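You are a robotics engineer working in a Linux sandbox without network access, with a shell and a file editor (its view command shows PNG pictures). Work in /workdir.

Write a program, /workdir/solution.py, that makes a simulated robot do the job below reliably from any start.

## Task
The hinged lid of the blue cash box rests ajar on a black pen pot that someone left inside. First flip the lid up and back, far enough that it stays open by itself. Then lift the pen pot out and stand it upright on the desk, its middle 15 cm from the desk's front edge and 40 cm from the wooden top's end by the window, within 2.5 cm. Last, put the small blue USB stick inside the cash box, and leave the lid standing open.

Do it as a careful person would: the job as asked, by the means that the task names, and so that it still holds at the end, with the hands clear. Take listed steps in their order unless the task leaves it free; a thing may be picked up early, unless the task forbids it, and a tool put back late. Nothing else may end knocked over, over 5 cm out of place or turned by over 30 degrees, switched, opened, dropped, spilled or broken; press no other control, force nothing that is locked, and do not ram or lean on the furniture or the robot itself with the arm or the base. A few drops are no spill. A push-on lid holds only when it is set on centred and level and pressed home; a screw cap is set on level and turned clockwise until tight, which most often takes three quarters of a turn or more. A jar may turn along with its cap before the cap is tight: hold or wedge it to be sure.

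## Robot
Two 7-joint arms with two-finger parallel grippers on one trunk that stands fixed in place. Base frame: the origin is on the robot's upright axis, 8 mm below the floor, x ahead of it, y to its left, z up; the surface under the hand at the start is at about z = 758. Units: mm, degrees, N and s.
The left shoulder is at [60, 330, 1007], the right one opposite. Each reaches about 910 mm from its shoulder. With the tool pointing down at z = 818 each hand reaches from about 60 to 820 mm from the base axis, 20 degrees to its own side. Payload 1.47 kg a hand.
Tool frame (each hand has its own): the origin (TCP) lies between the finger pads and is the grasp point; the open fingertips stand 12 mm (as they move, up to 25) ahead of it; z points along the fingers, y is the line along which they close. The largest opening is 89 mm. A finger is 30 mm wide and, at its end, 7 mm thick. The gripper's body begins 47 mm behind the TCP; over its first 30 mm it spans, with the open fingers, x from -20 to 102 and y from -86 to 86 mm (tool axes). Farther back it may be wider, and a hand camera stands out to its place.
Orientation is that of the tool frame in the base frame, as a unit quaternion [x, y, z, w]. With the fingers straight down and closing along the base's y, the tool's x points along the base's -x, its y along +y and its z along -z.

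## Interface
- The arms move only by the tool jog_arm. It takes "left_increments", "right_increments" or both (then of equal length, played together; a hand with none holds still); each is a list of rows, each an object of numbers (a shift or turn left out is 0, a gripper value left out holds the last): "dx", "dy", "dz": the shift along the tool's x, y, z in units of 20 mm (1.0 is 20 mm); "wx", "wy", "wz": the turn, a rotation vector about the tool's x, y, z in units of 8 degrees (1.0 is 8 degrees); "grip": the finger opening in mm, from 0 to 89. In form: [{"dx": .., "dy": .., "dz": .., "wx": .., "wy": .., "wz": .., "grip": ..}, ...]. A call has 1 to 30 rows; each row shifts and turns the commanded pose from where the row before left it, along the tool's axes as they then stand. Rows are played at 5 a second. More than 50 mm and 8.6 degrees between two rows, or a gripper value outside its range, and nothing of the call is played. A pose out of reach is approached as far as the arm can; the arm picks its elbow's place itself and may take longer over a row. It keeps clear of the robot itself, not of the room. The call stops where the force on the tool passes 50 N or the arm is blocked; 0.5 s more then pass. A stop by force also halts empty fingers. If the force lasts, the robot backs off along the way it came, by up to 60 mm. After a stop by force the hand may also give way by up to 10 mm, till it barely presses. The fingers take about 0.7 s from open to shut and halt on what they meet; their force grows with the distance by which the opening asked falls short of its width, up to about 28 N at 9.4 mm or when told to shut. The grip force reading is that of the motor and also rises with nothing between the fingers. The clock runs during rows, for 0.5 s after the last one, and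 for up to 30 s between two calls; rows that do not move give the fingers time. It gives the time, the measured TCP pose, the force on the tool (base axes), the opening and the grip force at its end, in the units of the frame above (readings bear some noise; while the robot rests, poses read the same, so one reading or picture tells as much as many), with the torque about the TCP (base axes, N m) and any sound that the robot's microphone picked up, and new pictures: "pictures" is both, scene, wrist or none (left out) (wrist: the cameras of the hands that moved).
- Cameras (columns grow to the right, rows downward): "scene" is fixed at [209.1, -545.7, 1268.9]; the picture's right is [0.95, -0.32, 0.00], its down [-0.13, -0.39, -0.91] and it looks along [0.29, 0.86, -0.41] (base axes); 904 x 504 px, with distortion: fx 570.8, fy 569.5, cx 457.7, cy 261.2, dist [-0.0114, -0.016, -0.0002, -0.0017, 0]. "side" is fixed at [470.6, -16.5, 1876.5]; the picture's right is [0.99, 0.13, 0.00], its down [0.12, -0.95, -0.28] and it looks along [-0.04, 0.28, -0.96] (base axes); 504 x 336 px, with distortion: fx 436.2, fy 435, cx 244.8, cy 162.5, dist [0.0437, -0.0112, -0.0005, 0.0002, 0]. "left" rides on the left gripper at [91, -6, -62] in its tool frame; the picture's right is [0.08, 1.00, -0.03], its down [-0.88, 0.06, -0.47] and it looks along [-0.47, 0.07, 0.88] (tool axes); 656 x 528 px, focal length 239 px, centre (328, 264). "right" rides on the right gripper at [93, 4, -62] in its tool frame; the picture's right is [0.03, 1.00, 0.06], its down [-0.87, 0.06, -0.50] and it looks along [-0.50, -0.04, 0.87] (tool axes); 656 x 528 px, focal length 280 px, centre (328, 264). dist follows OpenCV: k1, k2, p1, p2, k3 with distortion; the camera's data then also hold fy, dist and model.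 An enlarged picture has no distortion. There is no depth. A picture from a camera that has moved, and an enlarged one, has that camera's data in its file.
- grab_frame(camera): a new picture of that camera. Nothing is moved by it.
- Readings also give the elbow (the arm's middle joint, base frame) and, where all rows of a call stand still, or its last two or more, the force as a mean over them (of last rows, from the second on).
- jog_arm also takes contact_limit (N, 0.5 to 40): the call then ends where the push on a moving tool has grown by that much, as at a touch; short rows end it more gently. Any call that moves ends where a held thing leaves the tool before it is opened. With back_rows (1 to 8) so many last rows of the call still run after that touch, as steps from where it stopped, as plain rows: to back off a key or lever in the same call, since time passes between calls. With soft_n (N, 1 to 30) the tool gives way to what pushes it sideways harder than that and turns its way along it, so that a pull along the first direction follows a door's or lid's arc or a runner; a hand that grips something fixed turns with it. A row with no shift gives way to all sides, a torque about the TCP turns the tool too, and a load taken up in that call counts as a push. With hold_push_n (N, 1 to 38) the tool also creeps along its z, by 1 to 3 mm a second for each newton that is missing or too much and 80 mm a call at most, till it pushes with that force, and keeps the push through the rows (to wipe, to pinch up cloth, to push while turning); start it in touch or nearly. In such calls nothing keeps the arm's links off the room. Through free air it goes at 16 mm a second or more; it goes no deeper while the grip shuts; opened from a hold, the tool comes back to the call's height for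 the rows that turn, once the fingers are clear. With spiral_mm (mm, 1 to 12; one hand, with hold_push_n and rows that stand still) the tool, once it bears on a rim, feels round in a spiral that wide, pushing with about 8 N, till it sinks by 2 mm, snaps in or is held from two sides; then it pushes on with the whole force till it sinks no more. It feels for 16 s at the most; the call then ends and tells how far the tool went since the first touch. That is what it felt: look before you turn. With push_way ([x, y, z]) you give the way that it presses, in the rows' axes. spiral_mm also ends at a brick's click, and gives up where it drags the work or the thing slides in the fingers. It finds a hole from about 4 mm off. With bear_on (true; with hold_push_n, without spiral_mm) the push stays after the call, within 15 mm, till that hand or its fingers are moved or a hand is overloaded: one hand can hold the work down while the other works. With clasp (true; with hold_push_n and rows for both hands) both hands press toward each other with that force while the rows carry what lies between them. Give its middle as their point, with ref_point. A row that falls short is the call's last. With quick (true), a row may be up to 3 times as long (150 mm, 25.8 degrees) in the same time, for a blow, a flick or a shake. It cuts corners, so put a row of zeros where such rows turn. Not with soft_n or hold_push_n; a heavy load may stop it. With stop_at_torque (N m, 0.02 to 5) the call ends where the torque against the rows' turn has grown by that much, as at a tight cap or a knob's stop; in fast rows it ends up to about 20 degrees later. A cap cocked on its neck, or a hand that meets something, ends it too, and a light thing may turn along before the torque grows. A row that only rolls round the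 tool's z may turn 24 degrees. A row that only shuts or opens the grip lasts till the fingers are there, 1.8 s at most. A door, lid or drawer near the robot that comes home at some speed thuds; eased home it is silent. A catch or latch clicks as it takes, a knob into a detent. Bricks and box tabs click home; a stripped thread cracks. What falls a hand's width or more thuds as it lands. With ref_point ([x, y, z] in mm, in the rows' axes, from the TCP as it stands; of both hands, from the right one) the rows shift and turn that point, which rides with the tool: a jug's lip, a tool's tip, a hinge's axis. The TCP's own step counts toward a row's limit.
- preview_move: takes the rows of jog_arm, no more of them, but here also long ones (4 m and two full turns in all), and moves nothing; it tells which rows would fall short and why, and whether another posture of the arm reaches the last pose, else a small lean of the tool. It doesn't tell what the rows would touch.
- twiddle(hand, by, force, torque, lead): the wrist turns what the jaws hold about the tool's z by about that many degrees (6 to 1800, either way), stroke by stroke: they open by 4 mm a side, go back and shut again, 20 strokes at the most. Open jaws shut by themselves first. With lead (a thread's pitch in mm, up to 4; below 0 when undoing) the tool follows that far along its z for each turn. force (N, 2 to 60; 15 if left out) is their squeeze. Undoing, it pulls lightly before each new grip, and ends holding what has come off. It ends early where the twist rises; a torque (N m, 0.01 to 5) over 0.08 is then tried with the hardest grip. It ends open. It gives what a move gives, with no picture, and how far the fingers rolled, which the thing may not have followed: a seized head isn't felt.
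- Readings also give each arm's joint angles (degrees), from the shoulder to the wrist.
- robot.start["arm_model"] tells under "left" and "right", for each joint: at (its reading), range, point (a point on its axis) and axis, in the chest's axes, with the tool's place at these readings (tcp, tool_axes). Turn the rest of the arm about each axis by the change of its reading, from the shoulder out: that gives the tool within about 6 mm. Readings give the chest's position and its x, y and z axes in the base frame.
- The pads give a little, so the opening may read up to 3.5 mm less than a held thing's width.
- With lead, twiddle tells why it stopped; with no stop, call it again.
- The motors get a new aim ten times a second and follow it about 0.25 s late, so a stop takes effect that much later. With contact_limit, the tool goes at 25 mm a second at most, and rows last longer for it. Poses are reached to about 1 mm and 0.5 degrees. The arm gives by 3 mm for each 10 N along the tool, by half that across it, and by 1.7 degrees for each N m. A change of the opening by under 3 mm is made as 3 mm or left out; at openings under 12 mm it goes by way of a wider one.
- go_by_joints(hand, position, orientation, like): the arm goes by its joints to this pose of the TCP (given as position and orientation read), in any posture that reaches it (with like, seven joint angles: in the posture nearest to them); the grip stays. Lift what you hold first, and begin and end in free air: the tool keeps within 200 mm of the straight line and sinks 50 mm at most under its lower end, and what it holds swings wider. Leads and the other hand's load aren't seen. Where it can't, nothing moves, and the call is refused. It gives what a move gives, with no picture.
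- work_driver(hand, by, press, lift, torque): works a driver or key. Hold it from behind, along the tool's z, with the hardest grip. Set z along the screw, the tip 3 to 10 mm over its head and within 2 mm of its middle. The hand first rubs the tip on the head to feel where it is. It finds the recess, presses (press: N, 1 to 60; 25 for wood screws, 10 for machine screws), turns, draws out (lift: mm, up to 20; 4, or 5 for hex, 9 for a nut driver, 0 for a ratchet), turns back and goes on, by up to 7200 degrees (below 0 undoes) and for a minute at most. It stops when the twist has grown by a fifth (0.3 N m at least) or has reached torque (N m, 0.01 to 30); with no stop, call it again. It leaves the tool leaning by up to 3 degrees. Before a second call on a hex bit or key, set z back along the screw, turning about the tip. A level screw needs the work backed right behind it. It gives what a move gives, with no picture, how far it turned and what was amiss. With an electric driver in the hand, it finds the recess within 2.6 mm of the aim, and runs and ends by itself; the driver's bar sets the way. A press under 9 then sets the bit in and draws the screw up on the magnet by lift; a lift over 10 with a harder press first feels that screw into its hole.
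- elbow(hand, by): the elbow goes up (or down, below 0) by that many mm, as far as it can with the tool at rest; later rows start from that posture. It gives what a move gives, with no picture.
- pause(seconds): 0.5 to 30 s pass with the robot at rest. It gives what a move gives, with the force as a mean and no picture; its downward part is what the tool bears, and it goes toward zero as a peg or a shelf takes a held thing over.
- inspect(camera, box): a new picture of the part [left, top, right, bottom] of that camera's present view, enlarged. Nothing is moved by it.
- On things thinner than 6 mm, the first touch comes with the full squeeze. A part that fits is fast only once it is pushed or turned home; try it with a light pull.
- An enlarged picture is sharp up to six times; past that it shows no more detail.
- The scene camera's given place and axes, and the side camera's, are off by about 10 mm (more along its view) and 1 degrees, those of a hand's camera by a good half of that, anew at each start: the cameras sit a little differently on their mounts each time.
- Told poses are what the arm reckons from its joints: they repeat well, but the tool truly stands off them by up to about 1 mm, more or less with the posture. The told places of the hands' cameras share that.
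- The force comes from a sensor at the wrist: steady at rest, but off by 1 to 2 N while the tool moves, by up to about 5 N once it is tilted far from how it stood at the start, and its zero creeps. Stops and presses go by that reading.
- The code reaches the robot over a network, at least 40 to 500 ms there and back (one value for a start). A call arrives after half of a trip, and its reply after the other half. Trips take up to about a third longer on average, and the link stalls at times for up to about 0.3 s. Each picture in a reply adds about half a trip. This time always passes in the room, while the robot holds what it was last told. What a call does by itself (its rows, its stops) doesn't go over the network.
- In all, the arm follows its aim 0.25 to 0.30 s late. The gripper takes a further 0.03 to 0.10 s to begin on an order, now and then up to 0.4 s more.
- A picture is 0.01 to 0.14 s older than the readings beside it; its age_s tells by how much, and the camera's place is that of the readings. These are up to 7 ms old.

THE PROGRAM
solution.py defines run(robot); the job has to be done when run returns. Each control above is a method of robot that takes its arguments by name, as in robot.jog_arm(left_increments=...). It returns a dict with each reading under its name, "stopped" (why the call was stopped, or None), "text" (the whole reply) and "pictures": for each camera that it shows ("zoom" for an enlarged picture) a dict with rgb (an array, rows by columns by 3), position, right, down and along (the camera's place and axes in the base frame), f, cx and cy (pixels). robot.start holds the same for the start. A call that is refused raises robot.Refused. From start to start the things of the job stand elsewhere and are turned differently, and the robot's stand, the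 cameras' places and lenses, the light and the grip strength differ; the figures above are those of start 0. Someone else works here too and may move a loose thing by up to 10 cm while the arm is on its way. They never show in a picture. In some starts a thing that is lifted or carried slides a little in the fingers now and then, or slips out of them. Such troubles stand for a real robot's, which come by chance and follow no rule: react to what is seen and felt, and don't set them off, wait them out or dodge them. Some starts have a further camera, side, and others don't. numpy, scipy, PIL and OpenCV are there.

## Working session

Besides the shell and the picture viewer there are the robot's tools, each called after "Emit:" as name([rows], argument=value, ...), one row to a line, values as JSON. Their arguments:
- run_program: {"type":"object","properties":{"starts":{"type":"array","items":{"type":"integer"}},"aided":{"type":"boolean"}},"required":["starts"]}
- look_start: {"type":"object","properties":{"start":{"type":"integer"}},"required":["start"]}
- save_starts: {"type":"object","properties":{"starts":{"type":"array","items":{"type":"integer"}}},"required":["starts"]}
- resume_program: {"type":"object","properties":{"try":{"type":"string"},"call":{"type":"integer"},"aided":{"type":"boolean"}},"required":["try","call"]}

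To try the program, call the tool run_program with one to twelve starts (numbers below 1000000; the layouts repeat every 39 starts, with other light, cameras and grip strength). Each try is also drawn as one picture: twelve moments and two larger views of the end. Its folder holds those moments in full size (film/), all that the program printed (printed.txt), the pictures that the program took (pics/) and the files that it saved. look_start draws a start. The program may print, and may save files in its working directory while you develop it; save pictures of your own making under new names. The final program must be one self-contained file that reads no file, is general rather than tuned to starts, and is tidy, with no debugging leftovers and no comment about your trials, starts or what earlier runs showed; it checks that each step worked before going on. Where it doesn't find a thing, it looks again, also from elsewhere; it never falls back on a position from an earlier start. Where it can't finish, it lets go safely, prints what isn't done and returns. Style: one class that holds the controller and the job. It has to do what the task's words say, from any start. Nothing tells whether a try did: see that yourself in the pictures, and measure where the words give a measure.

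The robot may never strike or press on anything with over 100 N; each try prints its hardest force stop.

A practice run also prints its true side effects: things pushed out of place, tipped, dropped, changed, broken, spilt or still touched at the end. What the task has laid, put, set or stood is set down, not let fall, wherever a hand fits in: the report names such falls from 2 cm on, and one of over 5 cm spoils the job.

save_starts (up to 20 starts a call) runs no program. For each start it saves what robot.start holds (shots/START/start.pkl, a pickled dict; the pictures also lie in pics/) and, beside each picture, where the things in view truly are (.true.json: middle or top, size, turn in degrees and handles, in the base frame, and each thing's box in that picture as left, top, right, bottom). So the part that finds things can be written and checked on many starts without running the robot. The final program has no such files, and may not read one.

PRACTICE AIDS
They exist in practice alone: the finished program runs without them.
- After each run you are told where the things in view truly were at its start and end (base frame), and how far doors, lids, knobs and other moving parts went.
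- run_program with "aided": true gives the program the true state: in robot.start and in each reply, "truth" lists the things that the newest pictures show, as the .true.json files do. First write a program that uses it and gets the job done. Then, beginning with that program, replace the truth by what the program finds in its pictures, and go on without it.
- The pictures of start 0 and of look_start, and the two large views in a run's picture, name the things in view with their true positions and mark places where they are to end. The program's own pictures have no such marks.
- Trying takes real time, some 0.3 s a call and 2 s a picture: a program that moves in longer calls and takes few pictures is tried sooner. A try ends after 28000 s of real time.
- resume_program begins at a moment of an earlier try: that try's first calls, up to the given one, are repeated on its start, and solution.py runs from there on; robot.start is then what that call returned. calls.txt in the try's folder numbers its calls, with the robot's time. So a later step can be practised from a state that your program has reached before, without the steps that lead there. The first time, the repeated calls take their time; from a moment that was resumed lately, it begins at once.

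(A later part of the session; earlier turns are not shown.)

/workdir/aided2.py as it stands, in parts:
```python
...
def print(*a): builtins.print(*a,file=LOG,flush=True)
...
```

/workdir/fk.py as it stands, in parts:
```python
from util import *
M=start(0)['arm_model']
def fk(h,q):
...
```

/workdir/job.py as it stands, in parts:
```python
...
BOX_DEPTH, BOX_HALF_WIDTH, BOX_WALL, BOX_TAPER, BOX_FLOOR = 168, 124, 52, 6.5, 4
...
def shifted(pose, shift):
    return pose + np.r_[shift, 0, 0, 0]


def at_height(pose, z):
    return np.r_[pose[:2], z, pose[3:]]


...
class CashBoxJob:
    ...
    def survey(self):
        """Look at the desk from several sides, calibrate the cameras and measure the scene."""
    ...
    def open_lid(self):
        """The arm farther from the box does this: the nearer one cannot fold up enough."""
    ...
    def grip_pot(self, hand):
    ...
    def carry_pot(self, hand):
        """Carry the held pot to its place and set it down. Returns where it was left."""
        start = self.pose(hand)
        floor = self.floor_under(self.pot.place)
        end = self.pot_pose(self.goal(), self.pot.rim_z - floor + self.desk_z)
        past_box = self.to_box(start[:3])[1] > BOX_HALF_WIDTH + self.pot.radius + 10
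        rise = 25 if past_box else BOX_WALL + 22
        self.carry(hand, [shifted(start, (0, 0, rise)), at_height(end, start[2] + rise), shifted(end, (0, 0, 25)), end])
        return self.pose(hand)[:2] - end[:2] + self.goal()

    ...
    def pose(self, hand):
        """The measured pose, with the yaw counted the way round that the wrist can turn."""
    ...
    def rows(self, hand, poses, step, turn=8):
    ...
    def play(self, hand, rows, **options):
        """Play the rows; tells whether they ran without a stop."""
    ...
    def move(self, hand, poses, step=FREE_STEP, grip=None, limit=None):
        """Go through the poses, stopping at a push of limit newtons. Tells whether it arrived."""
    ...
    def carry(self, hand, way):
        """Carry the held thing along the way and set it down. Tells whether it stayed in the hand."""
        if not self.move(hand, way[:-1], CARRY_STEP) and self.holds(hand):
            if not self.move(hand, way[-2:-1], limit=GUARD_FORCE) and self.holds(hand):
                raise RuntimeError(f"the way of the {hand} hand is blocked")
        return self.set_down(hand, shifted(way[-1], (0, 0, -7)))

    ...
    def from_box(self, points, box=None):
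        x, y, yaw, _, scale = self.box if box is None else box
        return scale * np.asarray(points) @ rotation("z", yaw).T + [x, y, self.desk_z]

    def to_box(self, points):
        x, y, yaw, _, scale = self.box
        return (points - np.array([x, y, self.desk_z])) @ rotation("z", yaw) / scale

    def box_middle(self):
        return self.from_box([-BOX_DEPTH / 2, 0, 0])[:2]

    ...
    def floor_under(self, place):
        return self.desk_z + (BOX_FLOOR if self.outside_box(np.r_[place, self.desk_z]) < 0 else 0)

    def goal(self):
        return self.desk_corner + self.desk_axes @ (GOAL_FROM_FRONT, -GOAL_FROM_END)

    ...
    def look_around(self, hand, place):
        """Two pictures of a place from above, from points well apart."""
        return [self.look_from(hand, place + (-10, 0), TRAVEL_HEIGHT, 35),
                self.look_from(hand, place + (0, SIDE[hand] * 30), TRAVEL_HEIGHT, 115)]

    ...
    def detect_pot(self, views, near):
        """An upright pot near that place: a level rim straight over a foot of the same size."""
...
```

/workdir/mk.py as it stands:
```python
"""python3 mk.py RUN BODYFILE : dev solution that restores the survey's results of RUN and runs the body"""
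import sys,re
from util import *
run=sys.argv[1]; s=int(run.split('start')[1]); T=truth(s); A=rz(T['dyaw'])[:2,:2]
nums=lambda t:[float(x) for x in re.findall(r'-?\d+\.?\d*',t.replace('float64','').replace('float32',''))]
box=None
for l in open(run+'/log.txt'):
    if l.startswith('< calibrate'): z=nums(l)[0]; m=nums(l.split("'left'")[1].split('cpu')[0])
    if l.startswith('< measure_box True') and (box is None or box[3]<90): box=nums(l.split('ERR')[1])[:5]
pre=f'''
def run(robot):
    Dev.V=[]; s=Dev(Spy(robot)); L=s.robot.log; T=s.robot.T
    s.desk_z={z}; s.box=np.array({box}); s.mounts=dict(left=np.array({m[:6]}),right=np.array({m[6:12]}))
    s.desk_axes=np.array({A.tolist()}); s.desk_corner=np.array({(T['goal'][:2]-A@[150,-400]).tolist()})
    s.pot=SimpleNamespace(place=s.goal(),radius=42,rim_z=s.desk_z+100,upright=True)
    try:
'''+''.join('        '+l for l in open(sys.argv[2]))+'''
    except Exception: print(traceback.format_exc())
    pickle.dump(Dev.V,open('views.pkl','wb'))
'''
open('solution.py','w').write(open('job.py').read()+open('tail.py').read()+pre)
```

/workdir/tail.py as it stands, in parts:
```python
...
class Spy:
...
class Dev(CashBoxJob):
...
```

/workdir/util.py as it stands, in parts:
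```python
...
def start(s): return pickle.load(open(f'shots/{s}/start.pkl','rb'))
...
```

View /workdir/viz/t.png

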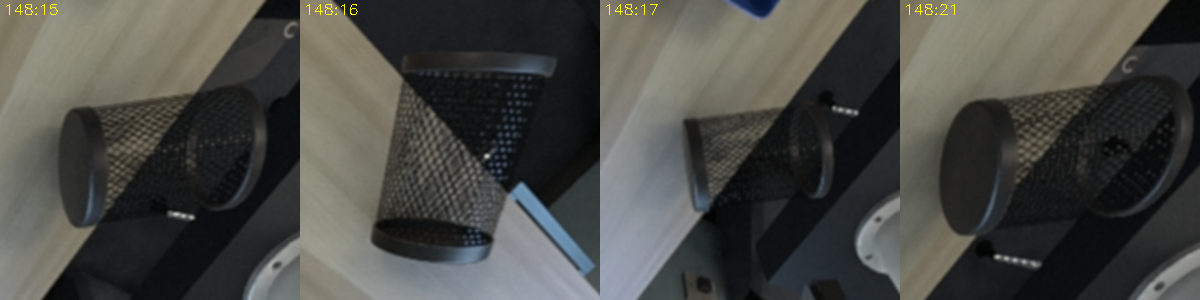

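```bash
cd /workdir && python3 - <<'E'
s=open('job.py').read()
old=s[s.index("        past_box = self.to_box(start[:3])"):s.index("        return self.pose(hand)[:2] - end[:2] + self.goal()")]
new='''        line = np.linspace(start, end, 8)
        gaps = abs(self.to_box(line[:, :3])[:, 1] - BOX_HALF_WIDTH) - self.pot.radius
        line[:, 2] = end[2] + np.interp(gaps, (25, 60), (BOX_WALL + 20, 24))
        self.carry(hand, [*line, end])
'''
open('job.py','w').write(s.replace(old,new))
from util import *
print(start(3)['arm_model']['left']['range'],start(3)['arm_model']['right']['range'])
E
cat > b2.txt <<'E'
rng=np.random.default_rng(int(time.time())); h='left'; near=s.box_middle()
for i in range(5):
    vs=s.look_around(h,near); u=T['pen pot']; print(s.to_box(np.array(u['centre'])).round(),u['tilt'],end=' | ')
    if u['tilt']>3:
        s.look_around(h,np.array(u['centre'][:2])); print('CALL',s.robot.n); break
    s.pot=s.detect_pot(vs,near)
    if not s.grip_pot(h): continue
    a=s.pose(h); y0=s.to_box(a[:3])[1]; z=s.pot.rim_z-3-s.floor_under(s.pot.place)+s.desk_z+72
    P=lambda y: np.r_[s.from_box([-140,y,0])[:2],z,a[3:]]
    s.move(h,[at_height(a,z),P(0)],22)
    y=rng.uniform(70,185); rows=s.rows(h,[P(y+25)],22); rows[max(0,len(rows)-2)]['grip']=40.; s.play(h,rows); print('drop %.0f'%y,end=' -> ')
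    s.move(h,[shifted(s.pose(h),(0,0,50))]); near=P(y)[:2]+(35,0)
E
python3 mk.py runs/016_start30 b2.txt; for r in runs/016_start{30,32,33,28,29} runs/018_start{34,36,38}; do echo $r $(grep -A1 "> move_pot" $r/log.txt | tail -1 | cut -c1-8); done
```

```text
[[-175.0, 175.0], [-116.0, 118.0], [-175.0, 175.0], [-3.0, 181.0], [-175.0, 175.0], [-95.0, 178.0], [-175.0, 175.0]] [[-175.0, 175.0], [-116.0, 118.0], [-175.0, 175.0], [-3.0, 181.0], [-175.0, 175.0], [-95.0, 178.0], [-175.0, 175.0]]
runs/016_start30 #43 j r
runs/016_start32 #44 j r
runs/016_start33 #45 j l
runs/016_start28 #46 j l
runs/016_start29 #44 j l
runs/018_start34 #46 j l
runs/018_start36 #44 j r
runs/018_start38 #44 j l
```

Emit:
resume_program(try="016_start30", call=43, aided=true)

```text
start 30: the program ran to its end; ended at 134 s after 25 calls; force stops 0; side effects: pen pot tipped; picture: runs/019_start30/film.png
truly, at the start (base frame, mm): cash box lid middle [441.0, 23.0, 841.0], turned to 15.8 degrees (shut 0.0, open 105.0); pen pot middle [399.0, 27.0, 795.0], turned -95.0 degrees; left desk end top [584.0, 463.0, 741.0], turned -96.0 degrees; usb stick middle [327.0, -423.0, 746.0], turned 42.0 degrees; cash box top [434.0, 24.0, 745.0], turned -97.0 degrees; cash box key middle [329.0, 36.0, 774.0], turned to 0.0 degrees (shut 0.0, open 90.0); cash box middle [434.0, 24.0, 768.0], turned -97.0 degrees
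truly, at the end (base frame, mm): cash box lid middle [563.0, 9.0, 875.0], turned to 105.0 degrees (shut 0.0, open 105.0); pen pot middle [436.0, 309.0, 779.0], turned -7.0 degrees; left desk end top [584.0, 463.0, 741.0], turned -96.0 degrees; usb stick middle [327.0, -423.0, 746.0], turned 42.0 degrees; cash box top [434.0, 24.0, 745.0], turned -97.0 degrees; grey stapler lever middle [361.0, -615.0, 785.0], turned to -0.0 degrees (shut 0.0, open 10.0); grey stapler magazine middle [350.0, -613.0, 773.0], turned to 0.0 degrees (shut 0.0, open 6.0); grey stapler tray middle [365.0, -616.0, 768.0], slid to 0.2 (shut 0.0, open 82.0); order form bottom sheet middle [601.0, -353.0, 741.0], its own corners [[509.0, -264.0, 741.0], [486.0, -410.0, 741.0], [693.0, -442.0, 741.0], [716.0, -296.0, 741.0]], 100% lying open; order form top sheet middle [604.0, -349.0, 742.0], its own corners [[514.0, -258.0, 742.0], [488.0, -403.0, 742.0], [695.0, -441.0, 742.0], [721.0, -295.0, 742.0]], 100% lying open; cash box key middle [329.0, 36.0, 774.0], turned to 0.0 degrees (shut 0.0, open 90.0); cash box middle [434.0, 24.0, 768.0], turned -97.0 degrees; grey stapler middle [353.0, -614.0, 757.0], turned -99.0 degrees; delivery note middle [587.0, -549.0, 741.0], its own corners [[484.0, -472.0, 741.0], [481.0, -620.0, 741.0], [691.0, -625.0, 741.0], [694.0, -477.0, 741.0]], 100% lying open
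truly, parts that move: cash box lid turns from 0 (shut) to 105 (open) degrees: 15.8 at the start, 15.8 to 105 on the way, 105 at the end; cash box key turns from 0 (shut) to 90 (open) degrees: 0 at the start, 0 to 0 on the way, 0 at the end; grey stapler lever turns from 0 (shut) to 10 (open) degrees: -0 at the start, -0 to -0 on the way, -0 at the end; grey stapler magazine turns from 0 (shut) to 6 (open) degrees: 0 at the start, 0 to 0 on the way, 0 at the end; grey stapler tray slides from 0 (shut) to 82 (open) mm: 0.2 at the start, 0.2 to 0.2 on the way, 0.2 at the end; grey stapler release button slides from 0 (shut) to 3 (open) mm: -0 at the start, -0 to -0 on the way, -0 at the end; drawer key turns from 0 (shut) to 90 (open) degrees: 0 at the start, 0 to 0 on the way, 0 at the end
[-121.   -0.   52.] 0 | drop 119 -> [-116.  284.   36.] 90 | CALL 25
```

```bash
cd /workdir && cat > mk2.py <<'E'
"""python3 mk2.py BODYFILE : dev solution that surveys, opens the lid and runs the body"""
import sys
pre='''
def run(robot):
    Dev.V=[]; s=Dev(Spy(robot)); L=s.robot.log; T=s.robot.T
    try:
        s.survey(); s.open_lid()
'''+''.join('        '+l for l in open(sys.argv[1]))+'''
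    except Exception: print(traceback.format_exc())
    pickle.dump(Dev.V,open('views.pkl','wb'))
'''
open('solution.py','w').write(open('job.py').read()+open('tail.py').read()+pre)
E
python3 mk2.py b2.txt; tail -2 runs/019_start30/calls.txt | cut -c1-100; cat inbox.py | head -20
```

```text
67 133.3 s jog_arm
68 133.6 s grab_frame
import sys,os,re
from off import *
P=pickle.load(open('inbox.pkl','rb')) if os.path.exists('inbox.pkl') else {}
def setup(run,base=None):
    J,V=mk(run); L=open((base or run)+'/log.txt').read(); nums=lambda t:[float(x) for x in re.findall(r'-?\d+\.?\d*',t.replace('float64',''))]
    n=nums(L.split('< calibrate')[1].split('cpu')[0]); J.desk_z=n[0]; J.mounts=dict(left=np.array(n[-12:-6]),right=np.array(n[-6:])); [J.prepare(v) for v in V]
    J.box=np.array(nums(L.split('< measure_box True')[-1])[:5]); return J,V
if __name__=='__main__':
  for run in sys.argv[1:]:
    run,_,base=run.partition(':'); J,V=setup(run,base)
    for i in range(len(V)-1):
        vs=V[i:i+2]; u=vs[1].truth.get('usb stick')
        if not u or vs[0].hand!='right' or abs(vs[0].pose[3]+35)>2 or vs[1].hand!='right' or abs(vs[0].pose[5])>3 or J.outside_box(np.array(u['centre']))>0 or np.linalg.norm(vs[0].pose[:2]-J.box_middle())>120: continue
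        grid=J.level_grid(J.box_middle(),(105,141),J.desk_z+11,1.5)
        P[run,i]=dict(grid=grid,u=u,out=J.outside_box(grid),light=[J.seen_at(v,v.light,grid) for v in vs],blue=[J.seen_at(v,v.blue,grid) for v in vs])
  pickle.dump(P,open('inbox.pkl','wb')); print(len(P))
```

Emit:
run_program(starts=[28,34,10,19,35,1,33,18,4,14], aided=true)

```text
start 28: the program ran to its end; ended at 144 s after 83 calls; force stops 0; side effects: pen pot tipped; picture: runs/020_start28/film.png
truly, at the start (base frame, mm): cash box lid middle [507.0, -69.0, 852.0], turned to 17.5 degrees (shut 0.0, open 105.0); pen pot middle [463.0, -70.0, 805.0], turned -89.0 degrees; left desk end top [611.0, 373.0, 750.0], turned -91.0 degrees; usb stick middle [544.0, -503.0, 754.0], turned -124.0 degrees; cash box key middle [393.0, -70.0, 783.0], turned to 0.0 degrees (shut 0.0, open 90.0); cash box middle [498.0, -69.0, 776.0], turned -89.0 degrees
truly, at the end (base frame, mm): cash box lid middle [628.0, -68.0, 884.0], turned to 105.0 degrees (shut 0.0, open 105.0); pen pot middle [467.0, 178.0, 787.0], turned 1.0 degrees; left desk end top [611.0, 373.0, 750.0], turned -91.0 degrees; usb stick middle [544.0, -503.0, 754.0], turned -124.0 degrees; cash box top [498.0, -69.0, 754.0], turned -89.0 degrees; cash box key middle [393.0, -70.0, 783.0], turned to 0.0 degrees (shut 0.0, open 90.0); cash box middle [498.0, -69.0, 776.0], turned -89.0 degrees; grey stapler lever middle [432.0, -776.0, 794.0], turned to -0.0 degrees (shut 0.0, open 10.0); grey stapler tray middle [435.0, -773.0, 777.0], slid to 0.2 (shut 0.0, open 82.0); grey stapler middle [427.0, -782.0, 766.0], turned -43.0 degrees
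truly, parts that move: cash box lid turns from 0 (shut) to 105 (open) degrees: 17.5 at the start, 17.5 to 105 on the way, 105 at the end; cash box key turns from 0 (shut) to 90 (open) degrees: 0 at the start, 0 to 0 on the way, 0 at the end; grey stapler lever turns from 0 (shut) to 10 (open) degrees: -0 at the start, -0 to -0 on the way, -0 at the end; desk lamp switch slides from 0 (shut) to 2 (open) mm: -0 at the start, -0 to -0 on the way, -0 at the end; grey stapler tray slides from 0 (shut) to 82 (open) mm: 0.2 at the start, 0.2 to 0.2 on the way, 0.2 at the end
[-121.    0.   54.] 0 | [-120.  -67.   54.] 0 | drop 152 -> [-115.  248.   36.] 90 | CALL 83

start 34: the program ran to its end; ended at 142 s after 70 calls; force stops 0; side effects: pen pot tipped; picture: runs/020_start34/film.png
truly, at the start (base frame, mm): cash box lid middle [488.0, -95.0, 849.0], turned to 10.9 degrees (shut 0.0, open 105.0); pen pot middle [449.0, -97.0, 806.0], turned -89.0 degrees; left desk end top [594.0, 334.0, 756.0], turned -91.0 degrees; usb stick middle [374.0, -284.0, 761.0], turned 161.0 degrees; cash box top [485.0, -96.0, 760.0], turned -86.0 degrees; cash box key middle [379.0, -102.0, 789.0], turned to 0.0 degrees (shut 0.0, open 90.0); cash box middle [485.0, -96.0, 783.0], turned -86.0 degrees
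truly, at the end (base frame, mm): cash box lid middle [614.0, -88.0, 890.0], turned to 105.0 degrees (shut 0.0, open 105.0); pen pot middle [437.0, 152.0, 794.0], turned 4.0 degrees; left desk end top [594.0, 334.0, 756.0], turned -91.0 degrees; usb stick middle [374.0, -284.0, 761.0], turned 161.0 degrees; cash box top [485.0, -96.0, 760.0], turned -86.0 degrees; cash box key middle [380.0, -102.0, 789.0], turned to 0.0 degrees (shut 0.0, open 90.0); cash box middle [485.0, -96.0, 783.0], turned -86.0 degrees; order form bottom sheet middle [685.0, -477.0, 756.0], its own corners [[585.0, -396.0, 756.0], [576.0, -544.0, 756.0], [785.0, -557.0, 756.0], [795.0, -410.0, 756.0]], 100% lying open; order form top sheet middle [688.0, -473.0, 757.0], its own corners [[590.0, -390.0, 757.0], [577.0, -537.0, 757.0], [786.0, -556.0, 757.0], [799.0, -409.0, 757.0]], 100% lying open
truly, parts that move: cash box lid turns from 0 (shut) to 105 (open) degrees: 10.9 at the start, 10.9 to 105 on the way, 105 at the end; cash box key turns from 0 (shut) to 90 (open) degrees: 0 at the start, 0 to 0 on the way, 0 at the end; drawer key turns from 0 (shut) to 90 (open) degrees: 0 at the start, 0 to 0 on the way, 0 at the end; desk lamp switch slides from 0 (shut) to 2 (open) mm: -0 at the start, -0 to -0 on the way, -0 at the end
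[-121.    2.   48.] 0 | drop 152 -> [-117.  252.   36.] 90 | CALL 70

start 10: the program ran to its end; ended at 136 s after 69 calls; force stops 0; side effects: pen pot tipped; pen pot was dropped, not set down; pen pot was let fall 8 cm into its place; picture: runs/020_start10/film.png
truly, at the start (base frame, mm): cash box lid middle [508.0, 30.0, 845.0], turned to 18.2 degrees (shut 0.0, open 105.0); pen pot middle [465.0, 27.0, 797.0], turned -85.0 degrees; left desk end top [632.0, 477.0, 742.0], turned -93.0 degrees; usb stick middle [475.0, -363.0, 747.0], turned -62.0 degrees; cash box top [499.0, 30.0, 746.0], turned -85.0 degrees; cash box key middle [394.0, 21.0, 775.0], turned to 0.0 degrees (shut 0.0, open 90.0); cash box middle [499.0, 30.0, 769.0], turned -85.0 degrees
truly, at the end (base frame, mm): cash box lid middle [628.0, 40.0, 876.0], turned to 105.0 degrees (shut 0.0, open 105.0); pen pot middle [441.0, 275.0, 785.0], turned 6.0 degrees; left desk end top [632.0, 477.0, 742.0], turned -93.0 degrees; usb stick middle [475.0, -363.0, 747.0], turned -62.0 degrees; cash box top [499.0, 30.0, 746.0], turned -85.0 degrees; cash box key middle [394.0, 21.0, 775.0], turned to 0.0 degrees (shut 0.0, open 90.0); cash box middle [499.0, 30.0, 769.0], turned -85.0 degrees; grey stapler lever middle [478.0, -702.0, 786.0], turned to -0.0 degrees (shut 0.0, open 10.0); grey stapler magazine middle [467.0, -701.0, 774.0], turned to 0.0 degrees (shut 0.0, open 6.0)
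truly, parts that move: cash box lid turns from 0 (shut) to 105 (open) degrees: 18.2 at the start, 18.2 to 105 on the way, 105 at the end; cash box key turns from 0 (shut) to 90 (open) degrees: 0 at the start, 0 to 0 on the way, 0 at the end; grey stapler lever turns from 0 (shut) to 10 (open) degrees: -0 at the start, -0 to -0 on the way, -0 at the end; grey stapler magazine turns from 0 (shut) to 6 (open) degrees: 0 at the start, 0 to 0 on the way, 0 at the end; drawer key turns from 0 (shut) to 90 (open) degrees: 0 at the start, 0 to 0 on the way, 0 at the end
[-120.    1.   55.] 0 | drop 168 -> [-123.  251.   43.] 90 | CALL 69

start 19: the program ran to its end; ended at 162 s after 82 calls; force stops 0; side effects: pen pot tipped; pen pot was dropped, not set down; picture: runs/020_start19/film.png
truly, at the start (base frame, mm): cash box lid middle [452.0, -49.0, 858.0], turned to 18.1 degrees (shut 0.0, open 105.0); pen pot middle [410.0, -44.0, 810.0], turned -97.0 degrees; left desk end top [590.0, 376.0, 755.0], turned -95.0 degrees; usb stick middle [473.0, -426.0, 759.0], turned -96.0 degrees; cash box top [443.0, -48.0, 759.0], turned -97.0 degrees; cash box key middle [339.0, -36.0, 788.0], turned to 0.0 degrees (shut 0.0, open 90.0); cash box middle [443.0, -48.0, 782.0], turned -97.0 degrees
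truly, at the end (base frame, mm): cash box lid middle [572.0, -63.0, 889.0], turned to 105.0 degrees (shut 0.0, open 105.0); pen pot middle [424.0, 194.0, 798.0], turned 175.0 degrees; left desk end top [590.0, 376.0, 755.0], turned -95.0 degrees; usb stick middle [473.0, -426.0, 759.0], turned -96.0 degrees; cash box top [443.0, -48.0, 759.0], turned -97.0 degrees; cash box key middle [339.0, -35.0, 788.0], turned to 0.0 degrees (shut 0.0, open 90.0); cash box middle [443.0, -48.0, 782.0], turned -97.0 degrees; order form bottom sheet middle [620.0, -440.0, 755.0], its own corners [[526.0, -352.0, 755.0], [506.0, -498.0, 755.0], [714.0, -528.0, 755.0], [734.0, -381.0, 755.0]], 100% lying open; order form top sheet middle [623.0, -436.0, 756.0], its own corners [[532.0, -346.0, 756.0], [508.0, -492.0, 756.0], [715.0, -526.0, 756.0], [739.0, -380.0, 756.0]], 100% lying open; grey stapler lever middle [329.0, -720.0, 799.0], turned to -0.0 degrees (shut 0.0, open 10.0); grey stapler magazine middle [318.0, -716.0, 787.0], turned to 0.0 degrees (shut 0.0, open 6.0); grey stapler tray middle [332.0, -721.0, 782.0], slid to 0.2 (shut 0.0, open 82.0); grey stapler middle [322.0, -717.0, 771.0], turned -110.0 degrees; delivery note middle [609.0, -636.0, 755.0], its own corners [[505.0, -561.0, 755.0], [504.0, -709.0, 755.0], [714.0, -710.0, 755.0], [715.0, -562.0, 755.0]], 100% lying open
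truly, parts that move: cash box lid turns from 0 (shut) to 105 (open) degrees: 18.1 at the start, 18.1 to 105 on the way, 105 at the end; cash box key turns from 0 (shut) to 90 (open) degrees: 0 at the start, 0 to 0 on the way, 0 at the end; grey stapler lever turns from 0 (shut) to 10 (open) degrees: -0 at the start, -0 to -0 on the way, -0 at the end; grey stapler magazine turns from 0 (shut) to 6 (open) degrees: 0 at the start, 0 to 0 on the way, 0 at the end; grey stapler tray slides from 0 (shut) to 82 (open) mm: 0.2 at the start, 0.2 to 0.2 on the way, 0.2 at the end; drawer key turns from 0 (shut) to 90 (open) degrees: 0 at the start, 0 to 0 on the way, 0 at the end
[-119.    1.   55.] 0 | drop 85 -> [-111.   72.   55.] 0 | drop 160 -> [-133.  239.   43.] 90 | CALL 82

start 35: the program ran to its end; ended at 160 s after 81 calls; force stops 0; side effects: pen pot tipped; picture: runs/020_start35/film.png
truly, at the start (base frame, mm): cash box lid middle [412.0, 46.0, 847.0], turned to 19.2 degrees (shut 0.0, open 105.0); pen pot middle [370.0, 49.0, 798.0], turned -94.0 degrees; left desk end top [539.0, 489.0, 743.0], turned -95.0 degrees; usb stick middle [224.0, -211.0, 747.0], turned -38.0 degrees; cash box key middle [297.0, 54.0, 776.0], turned to 0.0 degrees (shut 0.0, open 90.0); cash box middle [402.0, 47.0, 770.0], turned -94.0 degrees
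truly, at the end (base frame, mm): cash box lid middle [532.0, 37.0, 877.0], turned to 105.0 degrees (shut 0.0, open 105.0); pen pot middle [377.0, 57.0, 790.0], turned 176.0 degrees; left desk end top [539.0, 489.0, 743.0], turned -95.0 degrees; usb stick middle [224.0, -211.0, 747.0], turned -38.0 degrees; cash box top [402.0, 47.0, 747.0], turned -94.0 degrees; cash box key middle [297.0, 55.0, 776.0], turned to 0.0 degrees (shut 0.0, open 90.0); cash box middle [402.0, 47.0, 770.0], turned -94.0 degrees; order form bottom sheet middle [569.0, -327.0, 743.0], its own corners [[475.0, -239.0, 743.0], [455.0, -386.0, 743.0], [663.0, -415.0, 743.0], [683.0, -268.0, 743.0]], 100% lying open; order form top sheet middle [572.0, -323.0, 744.0], its own corners [[481.0, -233.0, 744.0], [457.0, -379.0, 744.0], [664.0, -413.0, 744.0], [688.0, -267.0, 744.0]], 100% lying open; delivery note middle [558.0, -523.0, 743.0], its own corners [[454.0, -448.0, 743.0], [453.0, -596.0, 743.0], [663.0, -598.0, 743.0], [664.0, -450.0, 743.0]], 100% lying open; grey stapler lever middle [265.0, -630.0, 787.0], turned to -0.0 degrees (shut 0.0, open 10.0); invoice top sheet middle [595.0, -134.0, 744.0], its own corners [[494.0, -56.0, 744.0], [487.0, -204.0, 744.0], [697.0, -213.0, 744.0], [703.0, -65.0, 744.0]], 100% lying open; invoice bottom sheet middle [592.0, -138.0, 743.0], its own corners [[488.0, -62.0, 743.0], [486.0, -210.0, 743.0], [696.0, -214.0, 743.0], [698.0, -66.0, 743.0]], 100% lying open; grey stapler tray middle [269.0, -629.0, 770.0], slid to 0.2 (shut 0.0, open 82.0); grey stapler middle [258.0, -632.0, 759.0], turned -75.0 degrees
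truly, parts that move: cash box lid turns from 0 (shut) to 105 (open) degrees: 19.2 at the start, 19.2 to 105 on the way, 105 at the end; cash box key turns from 0 (shut) to 90 (open) degrees: 0 at the start, 0 to 0 on the way, 0 at the end; grey stapler lever turns from 0 (shut) to 10 (open) degrees: -0 at the start, -0 to -0 on the way, -0 at the end; grey stapler tray slides from 0 (shut) to 82 (open) mm: 0.2 at the start, 0.2 to 0.2 on the way, 0.2 at the end; grey stapler magazine turns from 0 (shut) to 6 (open) degrees: 0 at the start, 0 to 0 on the way, 0 at the end
[-119.    0.   56.] 0 | [-91. -68.  56.] 0 | drop 107 -> [-113.    9.   48.] 90 | CALL 81

start 1: the program ran to its end; ended at 126 s after 69 calls; force stops 0; side effects: pen pot tipped; pen pot was dropped, not set down; picture: runs/020_start1/film.png
truly, at the start (base frame, mm): cash box lid middle [467.0, -88.0, 853.0], turned to 19.8 degrees (shut 0.0, open 105.0); pen pot middle [424.0, -85.0, 803.0], turned -94.0 degrees; left desk end top [570.0, 364.0, 748.0], turned -91.0 degrees; usb stick middle [437.0, -316.0, 752.0], turned -91.0 degrees; cash box top [457.0, -87.0, 751.0], turned -94.0 degrees; cash box key middle [352.0, -80.0, 780.0], turned to 0.0 degrees (shut 0.0, open 90.0); cash box middle [457.0, -87.0, 774.0], turned -94.0 degrees
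truly, at the end (base frame, mm): cash box lid middle [587.0, -96.0, 882.0], turned to 105.0 degrees (shut 0.0, open 105.0); pen pot middle [380.0, 167.0, 790.0], turned -178.0 degrees; left desk end top [570.0, 364.0, 748.0], turned -91.0 degrees; usb stick middle [437.0, -316.0, 752.0], turned -91.0 degrees; cash box top [457.0, -87.0, 752.0], turned -94.0 degrees; cash box key middle [352.0, -80.0, 780.0], turned to 0.0 degrees (shut 0.0, open 90.0); cash box middle [457.0, -87.0, 774.0], turned -94.0 degrees; order form bottom sheet middle [663.0, -447.0, 748.0], its own corners [[563.0, -367.0, 748.0], [554.0, -515.0, 748.0], [763.0, -527.0, 748.0], [772.0, -380.0, 748.0]], 100% lying open; order form top sheet middle [666.0, -443.0, 748.0], its own corners [[568.0, -360.0, 748.0], [555.0, -508.0, 748.0], [764.0, -526.0, 748.0], [777.0, -379.0, 748.0]], 100% lying open
truly, parts that move: cash box lid turns from 0 (shut) to 105 (open) degrees: 19.8 at the start, 19.8 to 105 on the way, 105 at the end; cash box key turns from 0 (shut) to 90 (open) degrees: 0 at the start, 0 to 0 on the way, 0 at the end; drawer key turns from 0 (shut) to 90 (open) degrees: 0 at the start, 0 to 0 on the way, 0 at the end; desk lamp switch slides from 0 (shut) to 2 (open) mm: -0 at the start, -0 to -0 on the way, -0 at the end
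[-120.    1.   54.] 0 | drop 168 -> [-182.  250.   41.] 90 | CALL 69

start 33: the program ran to its end; ended at 129 s after 70 calls; force stops 0; side effects: pen pot tipped; picture: runs/020_start33/film.png
truly, at the start (base frame, mm): cash box lid middle [478.0, -15.0, 850.0], turned to 13.2 degrees (shut 0.0, open 105.0); pen pot middle [442.0, -24.0, 805.0], turned -76.0 degrees; left desk end top [528.0, 434.0, 754.0], turned -83.0 degrees; usb stick middle [453.0, -444.0, 759.0], turned -54.0 degrees; cash box top [473.0, -16.0, 758.0], turned -76.0 degrees; cash box key middle [370.0, -42.0, 787.0], turned to 0.0 degrees (shut 0.0, open 90.0)
truly, at the end (base frame, mm): cash box lid middle [599.0, 16.0, 888.0], turned to 105.0 degrees (shut 0.0, open 105.0); pen pot middle [448.0, -10.0, 801.0], turned -166.0 degrees; left desk end top [528.0, 434.0, 754.0], turned -83.0 degrees; usb stick middle [453.0, -444.0, 759.0], turned -54.0 degrees; cash box top [473.0, -16.0, 758.0], turned -76.0 degrees; cash box key middle [370.0, -42.0, 787.0], turned to 0.0 degrees (shut 0.0, open 90.0); cash box middle [473.0, -16.0, 781.0], turned -76.0 degrees; grey stapler lever middle [487.0, -693.0, 798.0], turned to -0.0 degrees (shut 0.0, open 10.0); grey stapler tray middle [489.0, -689.0, 781.0], slid to 0.2 (shut 0.0, open 82.0); invoice top sheet middle [716.0, -163.0, 755.0], its own corners [[600.0, -108.0, 755.0], [626.0, -254.0, 755.0], [832.0, -218.0, 755.0], [807.0, -72.0, 755.0]], 100% lying open; invoice bottom sheet middle [714.0, -167.0, 754.0], its own corners [[596.0, -116.0, 754.0], [625.0, -261.0, 754.0], [831.0, -219.0, 754.0], [802.0, -74.0, 754.0]], 100% lying open
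truly, parts that move: cash box lid turns from 0 (shut) to 105 (open) degrees: 13.2 at the start, 13.2 to 105 on the way, 105 at the end; cash box key turns from 0 (shut) to 90 (open) degrees: 0 at the start, 0 to 0 on the way, 0 at the end; grey stapler lever turns from 0 (shut) to 10 (open) degrees: -0 at the start, -0 to -0 on the way, -0 at the end; grey stapler tray slides from 0 (shut) to 82 (open) mm: 0.2 at the start, 0.2 to 0.2 on the way, 0.2 at the end; grey stapler magazine turns from 0 (shut) to 6 (open) degrees: 0 at the start, 0 to 0 on the way, 0 at the end; drawer key turns from 0 (shut) to 90 (open) degrees: 0 at the start, 0 to 0 on the way, 0 at the end; desk lamp switch slides from 0 (shut) to 2 (open) mm: -0 at the start, -0 to -0 on the way, -0 at the end
[-118.    0.   50.] 0 | drop 117 -> [-109.   12.   46.] 90 | CALL 70

start 18: the program ran to its end; ended at 122 s after 68 calls; force stops 0; side effects: pen pot tipped; picture: runs/020_start18/film.png
truly, at the start (base frame, mm): cash box lid middle [492.0, -22.0, 863.0], turned to 20.3 degrees (shut 0.0, open 105.0); pen pot middle [448.0, -24.0, 814.0], turned -87.0 degrees; left desk end top [615.0, 418.0, 758.0], turned -93.0 degrees; usb stick middle [539.0, -401.0, 762.0], turned 81.0 degrees; cash box top [481.0, -22.0, 762.0], turned -87.0 degrees; cash box key middle [376.0, -27.0, 790.0], turned to 0.0 degrees (shut 0.0, open 90.0); cash box middle [481.0, -22.0, 784.0], turned -87.0 degrees
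truly, at the end (base frame, mm): cash box lid middle [611.0, -16.0, 892.0], turned to 105.0 degrees (shut 0.0, open 105.0); pen pot middle [440.0, 234.0, 800.0], turned 3.0 degrees; left desk end top [615.0, 418.0, 758.0], turned -93.0 degrees; usb stick middle [539.0, -401.0, 762.0], turned 81.0 degrees; cash box top [481.0, -22.0, 762.0], turned -87.0 degrees; cash box key middle [376.0, -27.0, 791.0], turned to 0.0 degrees (shut 0.0, open 90.0); cash box middle [481.0, -22.0, 784.0], turned -87.0 degrees; order form bottom sheet middle [683.0, -395.0, 758.0], its own corners [[585.0, -312.0, 758.0], [572.0, -459.0, 758.0], [781.0, -479.0, 758.0], [795.0, -331.0, 758.0]], 100% lying open; order form top sheet middle [686.0, -392.0, 758.0], its own corners [[591.0, -306.0, 758.0], [573.0, -453.0, 758.0], [782.0, -477.0, 758.0], [799.0, -330.0, 758.0]], 100% lying open; grey stapler lever middle [383.0, -712.0, 801.0], turned to -0.0 degrees (shut 0.0, open 10.0)
truly, parts that move: cash box lid turns from 0 (shut) to 105 (open) degrees: 20.3 at the start, 20.3 to 105 on the way, 105 at the end; cash box key turns from 0 (shut) to 90 (open) degrees: 0 at the start, 0 to 0 on the way, 0 at the end; grey stapler lever turns from 0 (shut) to 10 (open) degrees: -0 at the start, -0 to -0 on the way, -0 at the end; drawer key turns from 0 (shut) to 90 (open) degrees: 0 at the start, 0 to 0 on the way, 0 at the end; desk lamp switch slides from 0 (shut) to 2 (open) mm: -0 at the start, -0 to -0 on the way, -0 at the end
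[-118.    1.   55.] 0 | drop 146 -> [-114.  260.   41.] 90 | CALL 68

start 4: the program ran to its end; ended at 182 s after 95 calls; force stops 0; side effects: pen pot tipped; pen pot was dropped, not set down; pen pot was let fall 6 cm into its place; picture: runs/020_start4/film.png
truly, at the start (base frame, mm): cash box lid middle [491.0, 87.0, 859.0], turned to 19.4 degrees (shut 0.0, open 105.0); pen pot middle [442.0, 97.0, 812.0], turned -102.0 degrees; left desk end top [601.0, 527.0, 755.0], turned -91.0 degrees; usb stick middle [482.0, -338.0, 759.0], turned -136.0 degrees; cash box key middle [378.0, 110.0, 788.0], turned to 0.0 degrees (shut 0.0, open 90.0)
truly, at the end (base frame, mm): cash box lid middle [608.0, 62.0, 889.0], turned to 105.0 degrees (shut 0.0, open 105.0); pen pot middle [489.0, 317.0, 792.0], turned -12.0 degrees; left desk end top [601.0, 527.0, 755.0], turned -91.0 degrees; usb stick middle [482.0, -338.0, 759.0], turned -136.0 degrees; cash box middle [481.0, 89.0, 782.0], turned -102.0 degrees; grey stapler lever middle [416.0, -671.0, 799.0], turned to -0.0 degrees (shut 0.0, open 10.0); grey stapler middle [410.0, -666.0, 771.0], turned -129.0 degrees
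truly, parts that move: cash box lid turns from 0 (shut) to 105 (open) degrees: 19.4 at the start, 19.4 to 105 on the way, 105 at the end; cash box key turns from 0 (shut) to 90 (open) degrees: 0 at the start, 0 to 0 on the way, 0 at the end; grey stapler release button slides from 0 (shut) to 3 (open) mm: -0 at the start, -0 to -0 on the way, -0 at the end; grey stapler lever turns from 0 (shut) to 10 (open) degrees: -0 at the start, -0 to -0 on the way, -0 at the end; grey stapler magazine turns from 0 (shut) to 6 (open) degrees: 0 at the start, 0 to 0 on the way, 0 at the end; drawer key turns from 0 (shut) to 90 (open) degrees: 0 at the start, 0 to 0 on the way, 0 at the end
[-125.    1.   55.] 0 | drop 95 -> [-120.   76.   55.] 0 | [-110.   25.   55.] 0 | drop 183 -> [-124.  227.   35.] 90 | CALL 95

start 14: the program ran to its end; ended at 116 s after 68 calls; force stops 0; side effects: pen pot tipped; picture: runs/020_start14/film.png
truly, at the start (base frame, mm): cash box lid middle [385.0, -83.0, 844.0], turned to 15.8 degrees (shut 0.0, open 105.0); pen pot middle [346.0, -81.0, 797.0], turned -94.0 degrees; left desk end top [486.0, 360.0, 744.0], turned -91.0 degrees; usb stick middle [397.0, -380.0, 749.0], turned -168.0 degrees; cash box top [377.0, -83.0, 748.0], turned -94.0 degrees; cash box key middle [272.0, -76.0, 777.0], turned to 0.0 degrees (shut 0.0, open 90.0); cash box middle [377.0, -83.0, 771.0], turned -94.0 degrees; invoice bottom sheet middle [583.0, -261.0, 744.0], its own corners [[474.0, -193.0, 744.0], [482.0, -341.0, 744.0], [692.0, -330.0, 744.0], [684.0, -182.0, 744.0]], 100% lying open; invoice top sheet middle [586.0, -258.0, 745.0], its own corners [[479.0, -187.0, 745.0], [483.0, -334.0, 745.0], [693.0, -329.0,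 745.0], [689.0, -181.0, 745.0]], 100% lying open; order form top sheet middle [577.0, -447.0, 745.0], its own corners [[479.0, -364.0, 745.0], [465.0, -511.0, 745.0], [674.0, -531.0, 745.0], [688.0, -384.0, 745.0]], 100% lying open; order form bottom sheet middle [573.0, -451.0, 744.0], its own corners [[474.0, -370.0, 744.0], [464.0, -518.0, 744.0], [673.0, -532.0, 744.0], [683.0, -385.0, 744.0]], 100% lying open
truly, at the end (base frame, mm): cash box lid middle [507.0, -91.0, 878.0], turned to 105.0 degrees (shut 0.0, open 105.0); pen pot middle [356.0, -82.0, 791.0], turned 176.0 degrees; left desk end top [486.0, 360.0, 744.0], turned -91.0 degrees; usb stick middle [397.0, -380.0, 749.0], turned -168.0 degrees; cash box top [378.0, -83.0, 748.0], turned -94.0 degrees; cash box key middle [272.0, -76.0, 777.0], turned to 0.0 degrees (shut 0.0, open 90.0); cash box middle [378.0, -83.0, 771.0], turned -94.0 degrees; order form bottom sheet middle [573.0, -451.0, 744.0], its own corners [[474.0, -370.0, 744.0], [464.0, -518.0, 744.0], [673.0, -532.0, 744.0], [683.0, -385.0, 744.0]], 100% lying open; order form top sheet middle [577.0, -447.0, 745.0], its own corners [[479.0, -364.0, 745.0], [465.0, -511.0, 745.0], [674.0, -531.0, 745.0], [688.0, -384.0, 745.0]], 100% lying open; grey stapler lever middle [356.0, -744.0, 788.0], turned to -0.0 degrees (shut 0.0, open 10.0); invoice top sheet middle [586.0, -258.0, 745.0], its own corners [[479.0, -187.0, 745.0], [483.0, -334.0, 745.0], [693.0, -329.0, 745.0], [689.0, -181.0, 745.0]], 100% lying open; invoice bottom sheet middle [583.0, -261.0, 744.0], its own corners [[474.0, -193.0, 744.0], [482.0, -341.0, 744.0], [692.0, -330.0, 744.0], [684.0, -182.0, 744.0]], 100% lying open; grey stapler tray middle [360.0,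 -742.0, 771.0], slid to 0.2 (shut 0.0, open 82.0); delivery note middle [577.0, -647.0, 744.0], its own corners [[467.0, -580.0, 744.0], [477.0, -728.0, 744.0], [686.0, -715.0, 745.0], [677.0, -567.0, 744.0]], 100% lying open; grey stapler middle [349.0, -746.0, 760.0], turned -70.0 degrees
truly, parts that move: cash box lid turns from 0 (shut) to 105 (open) degrees: 15.8 at the start, 15.8 to 105 on the way, 105 at the end; cash box key turns from 0 (shut) to 90 (open) degrees: 0 at the start, 0 to 0 on the way, 0 at the end; grey stapler lever turns from 0 (shut) to 10 (open) degrees: -0 at the start, -0 to -0 on the way, -0 at the end; grey stapler tray slides from 0 (shut) to 82 (open) mm: 0.2 at the start, 0.2 to 0.2 on the way, 0.2 at the end; grey stapler magazine turns from 0 (shut) to 6 (open) degrees: 0 at the start, 0 to 0 on the way, 0 at the end; drawer key turns from 0 (shut) to 90 (open) degrees: 0 at the start, 0 to 0 on the way, 0 at the end
[-118.    1.   53.] 0 | drop 124 -> [-108.    0.   47.] 90 | CALL 68
```

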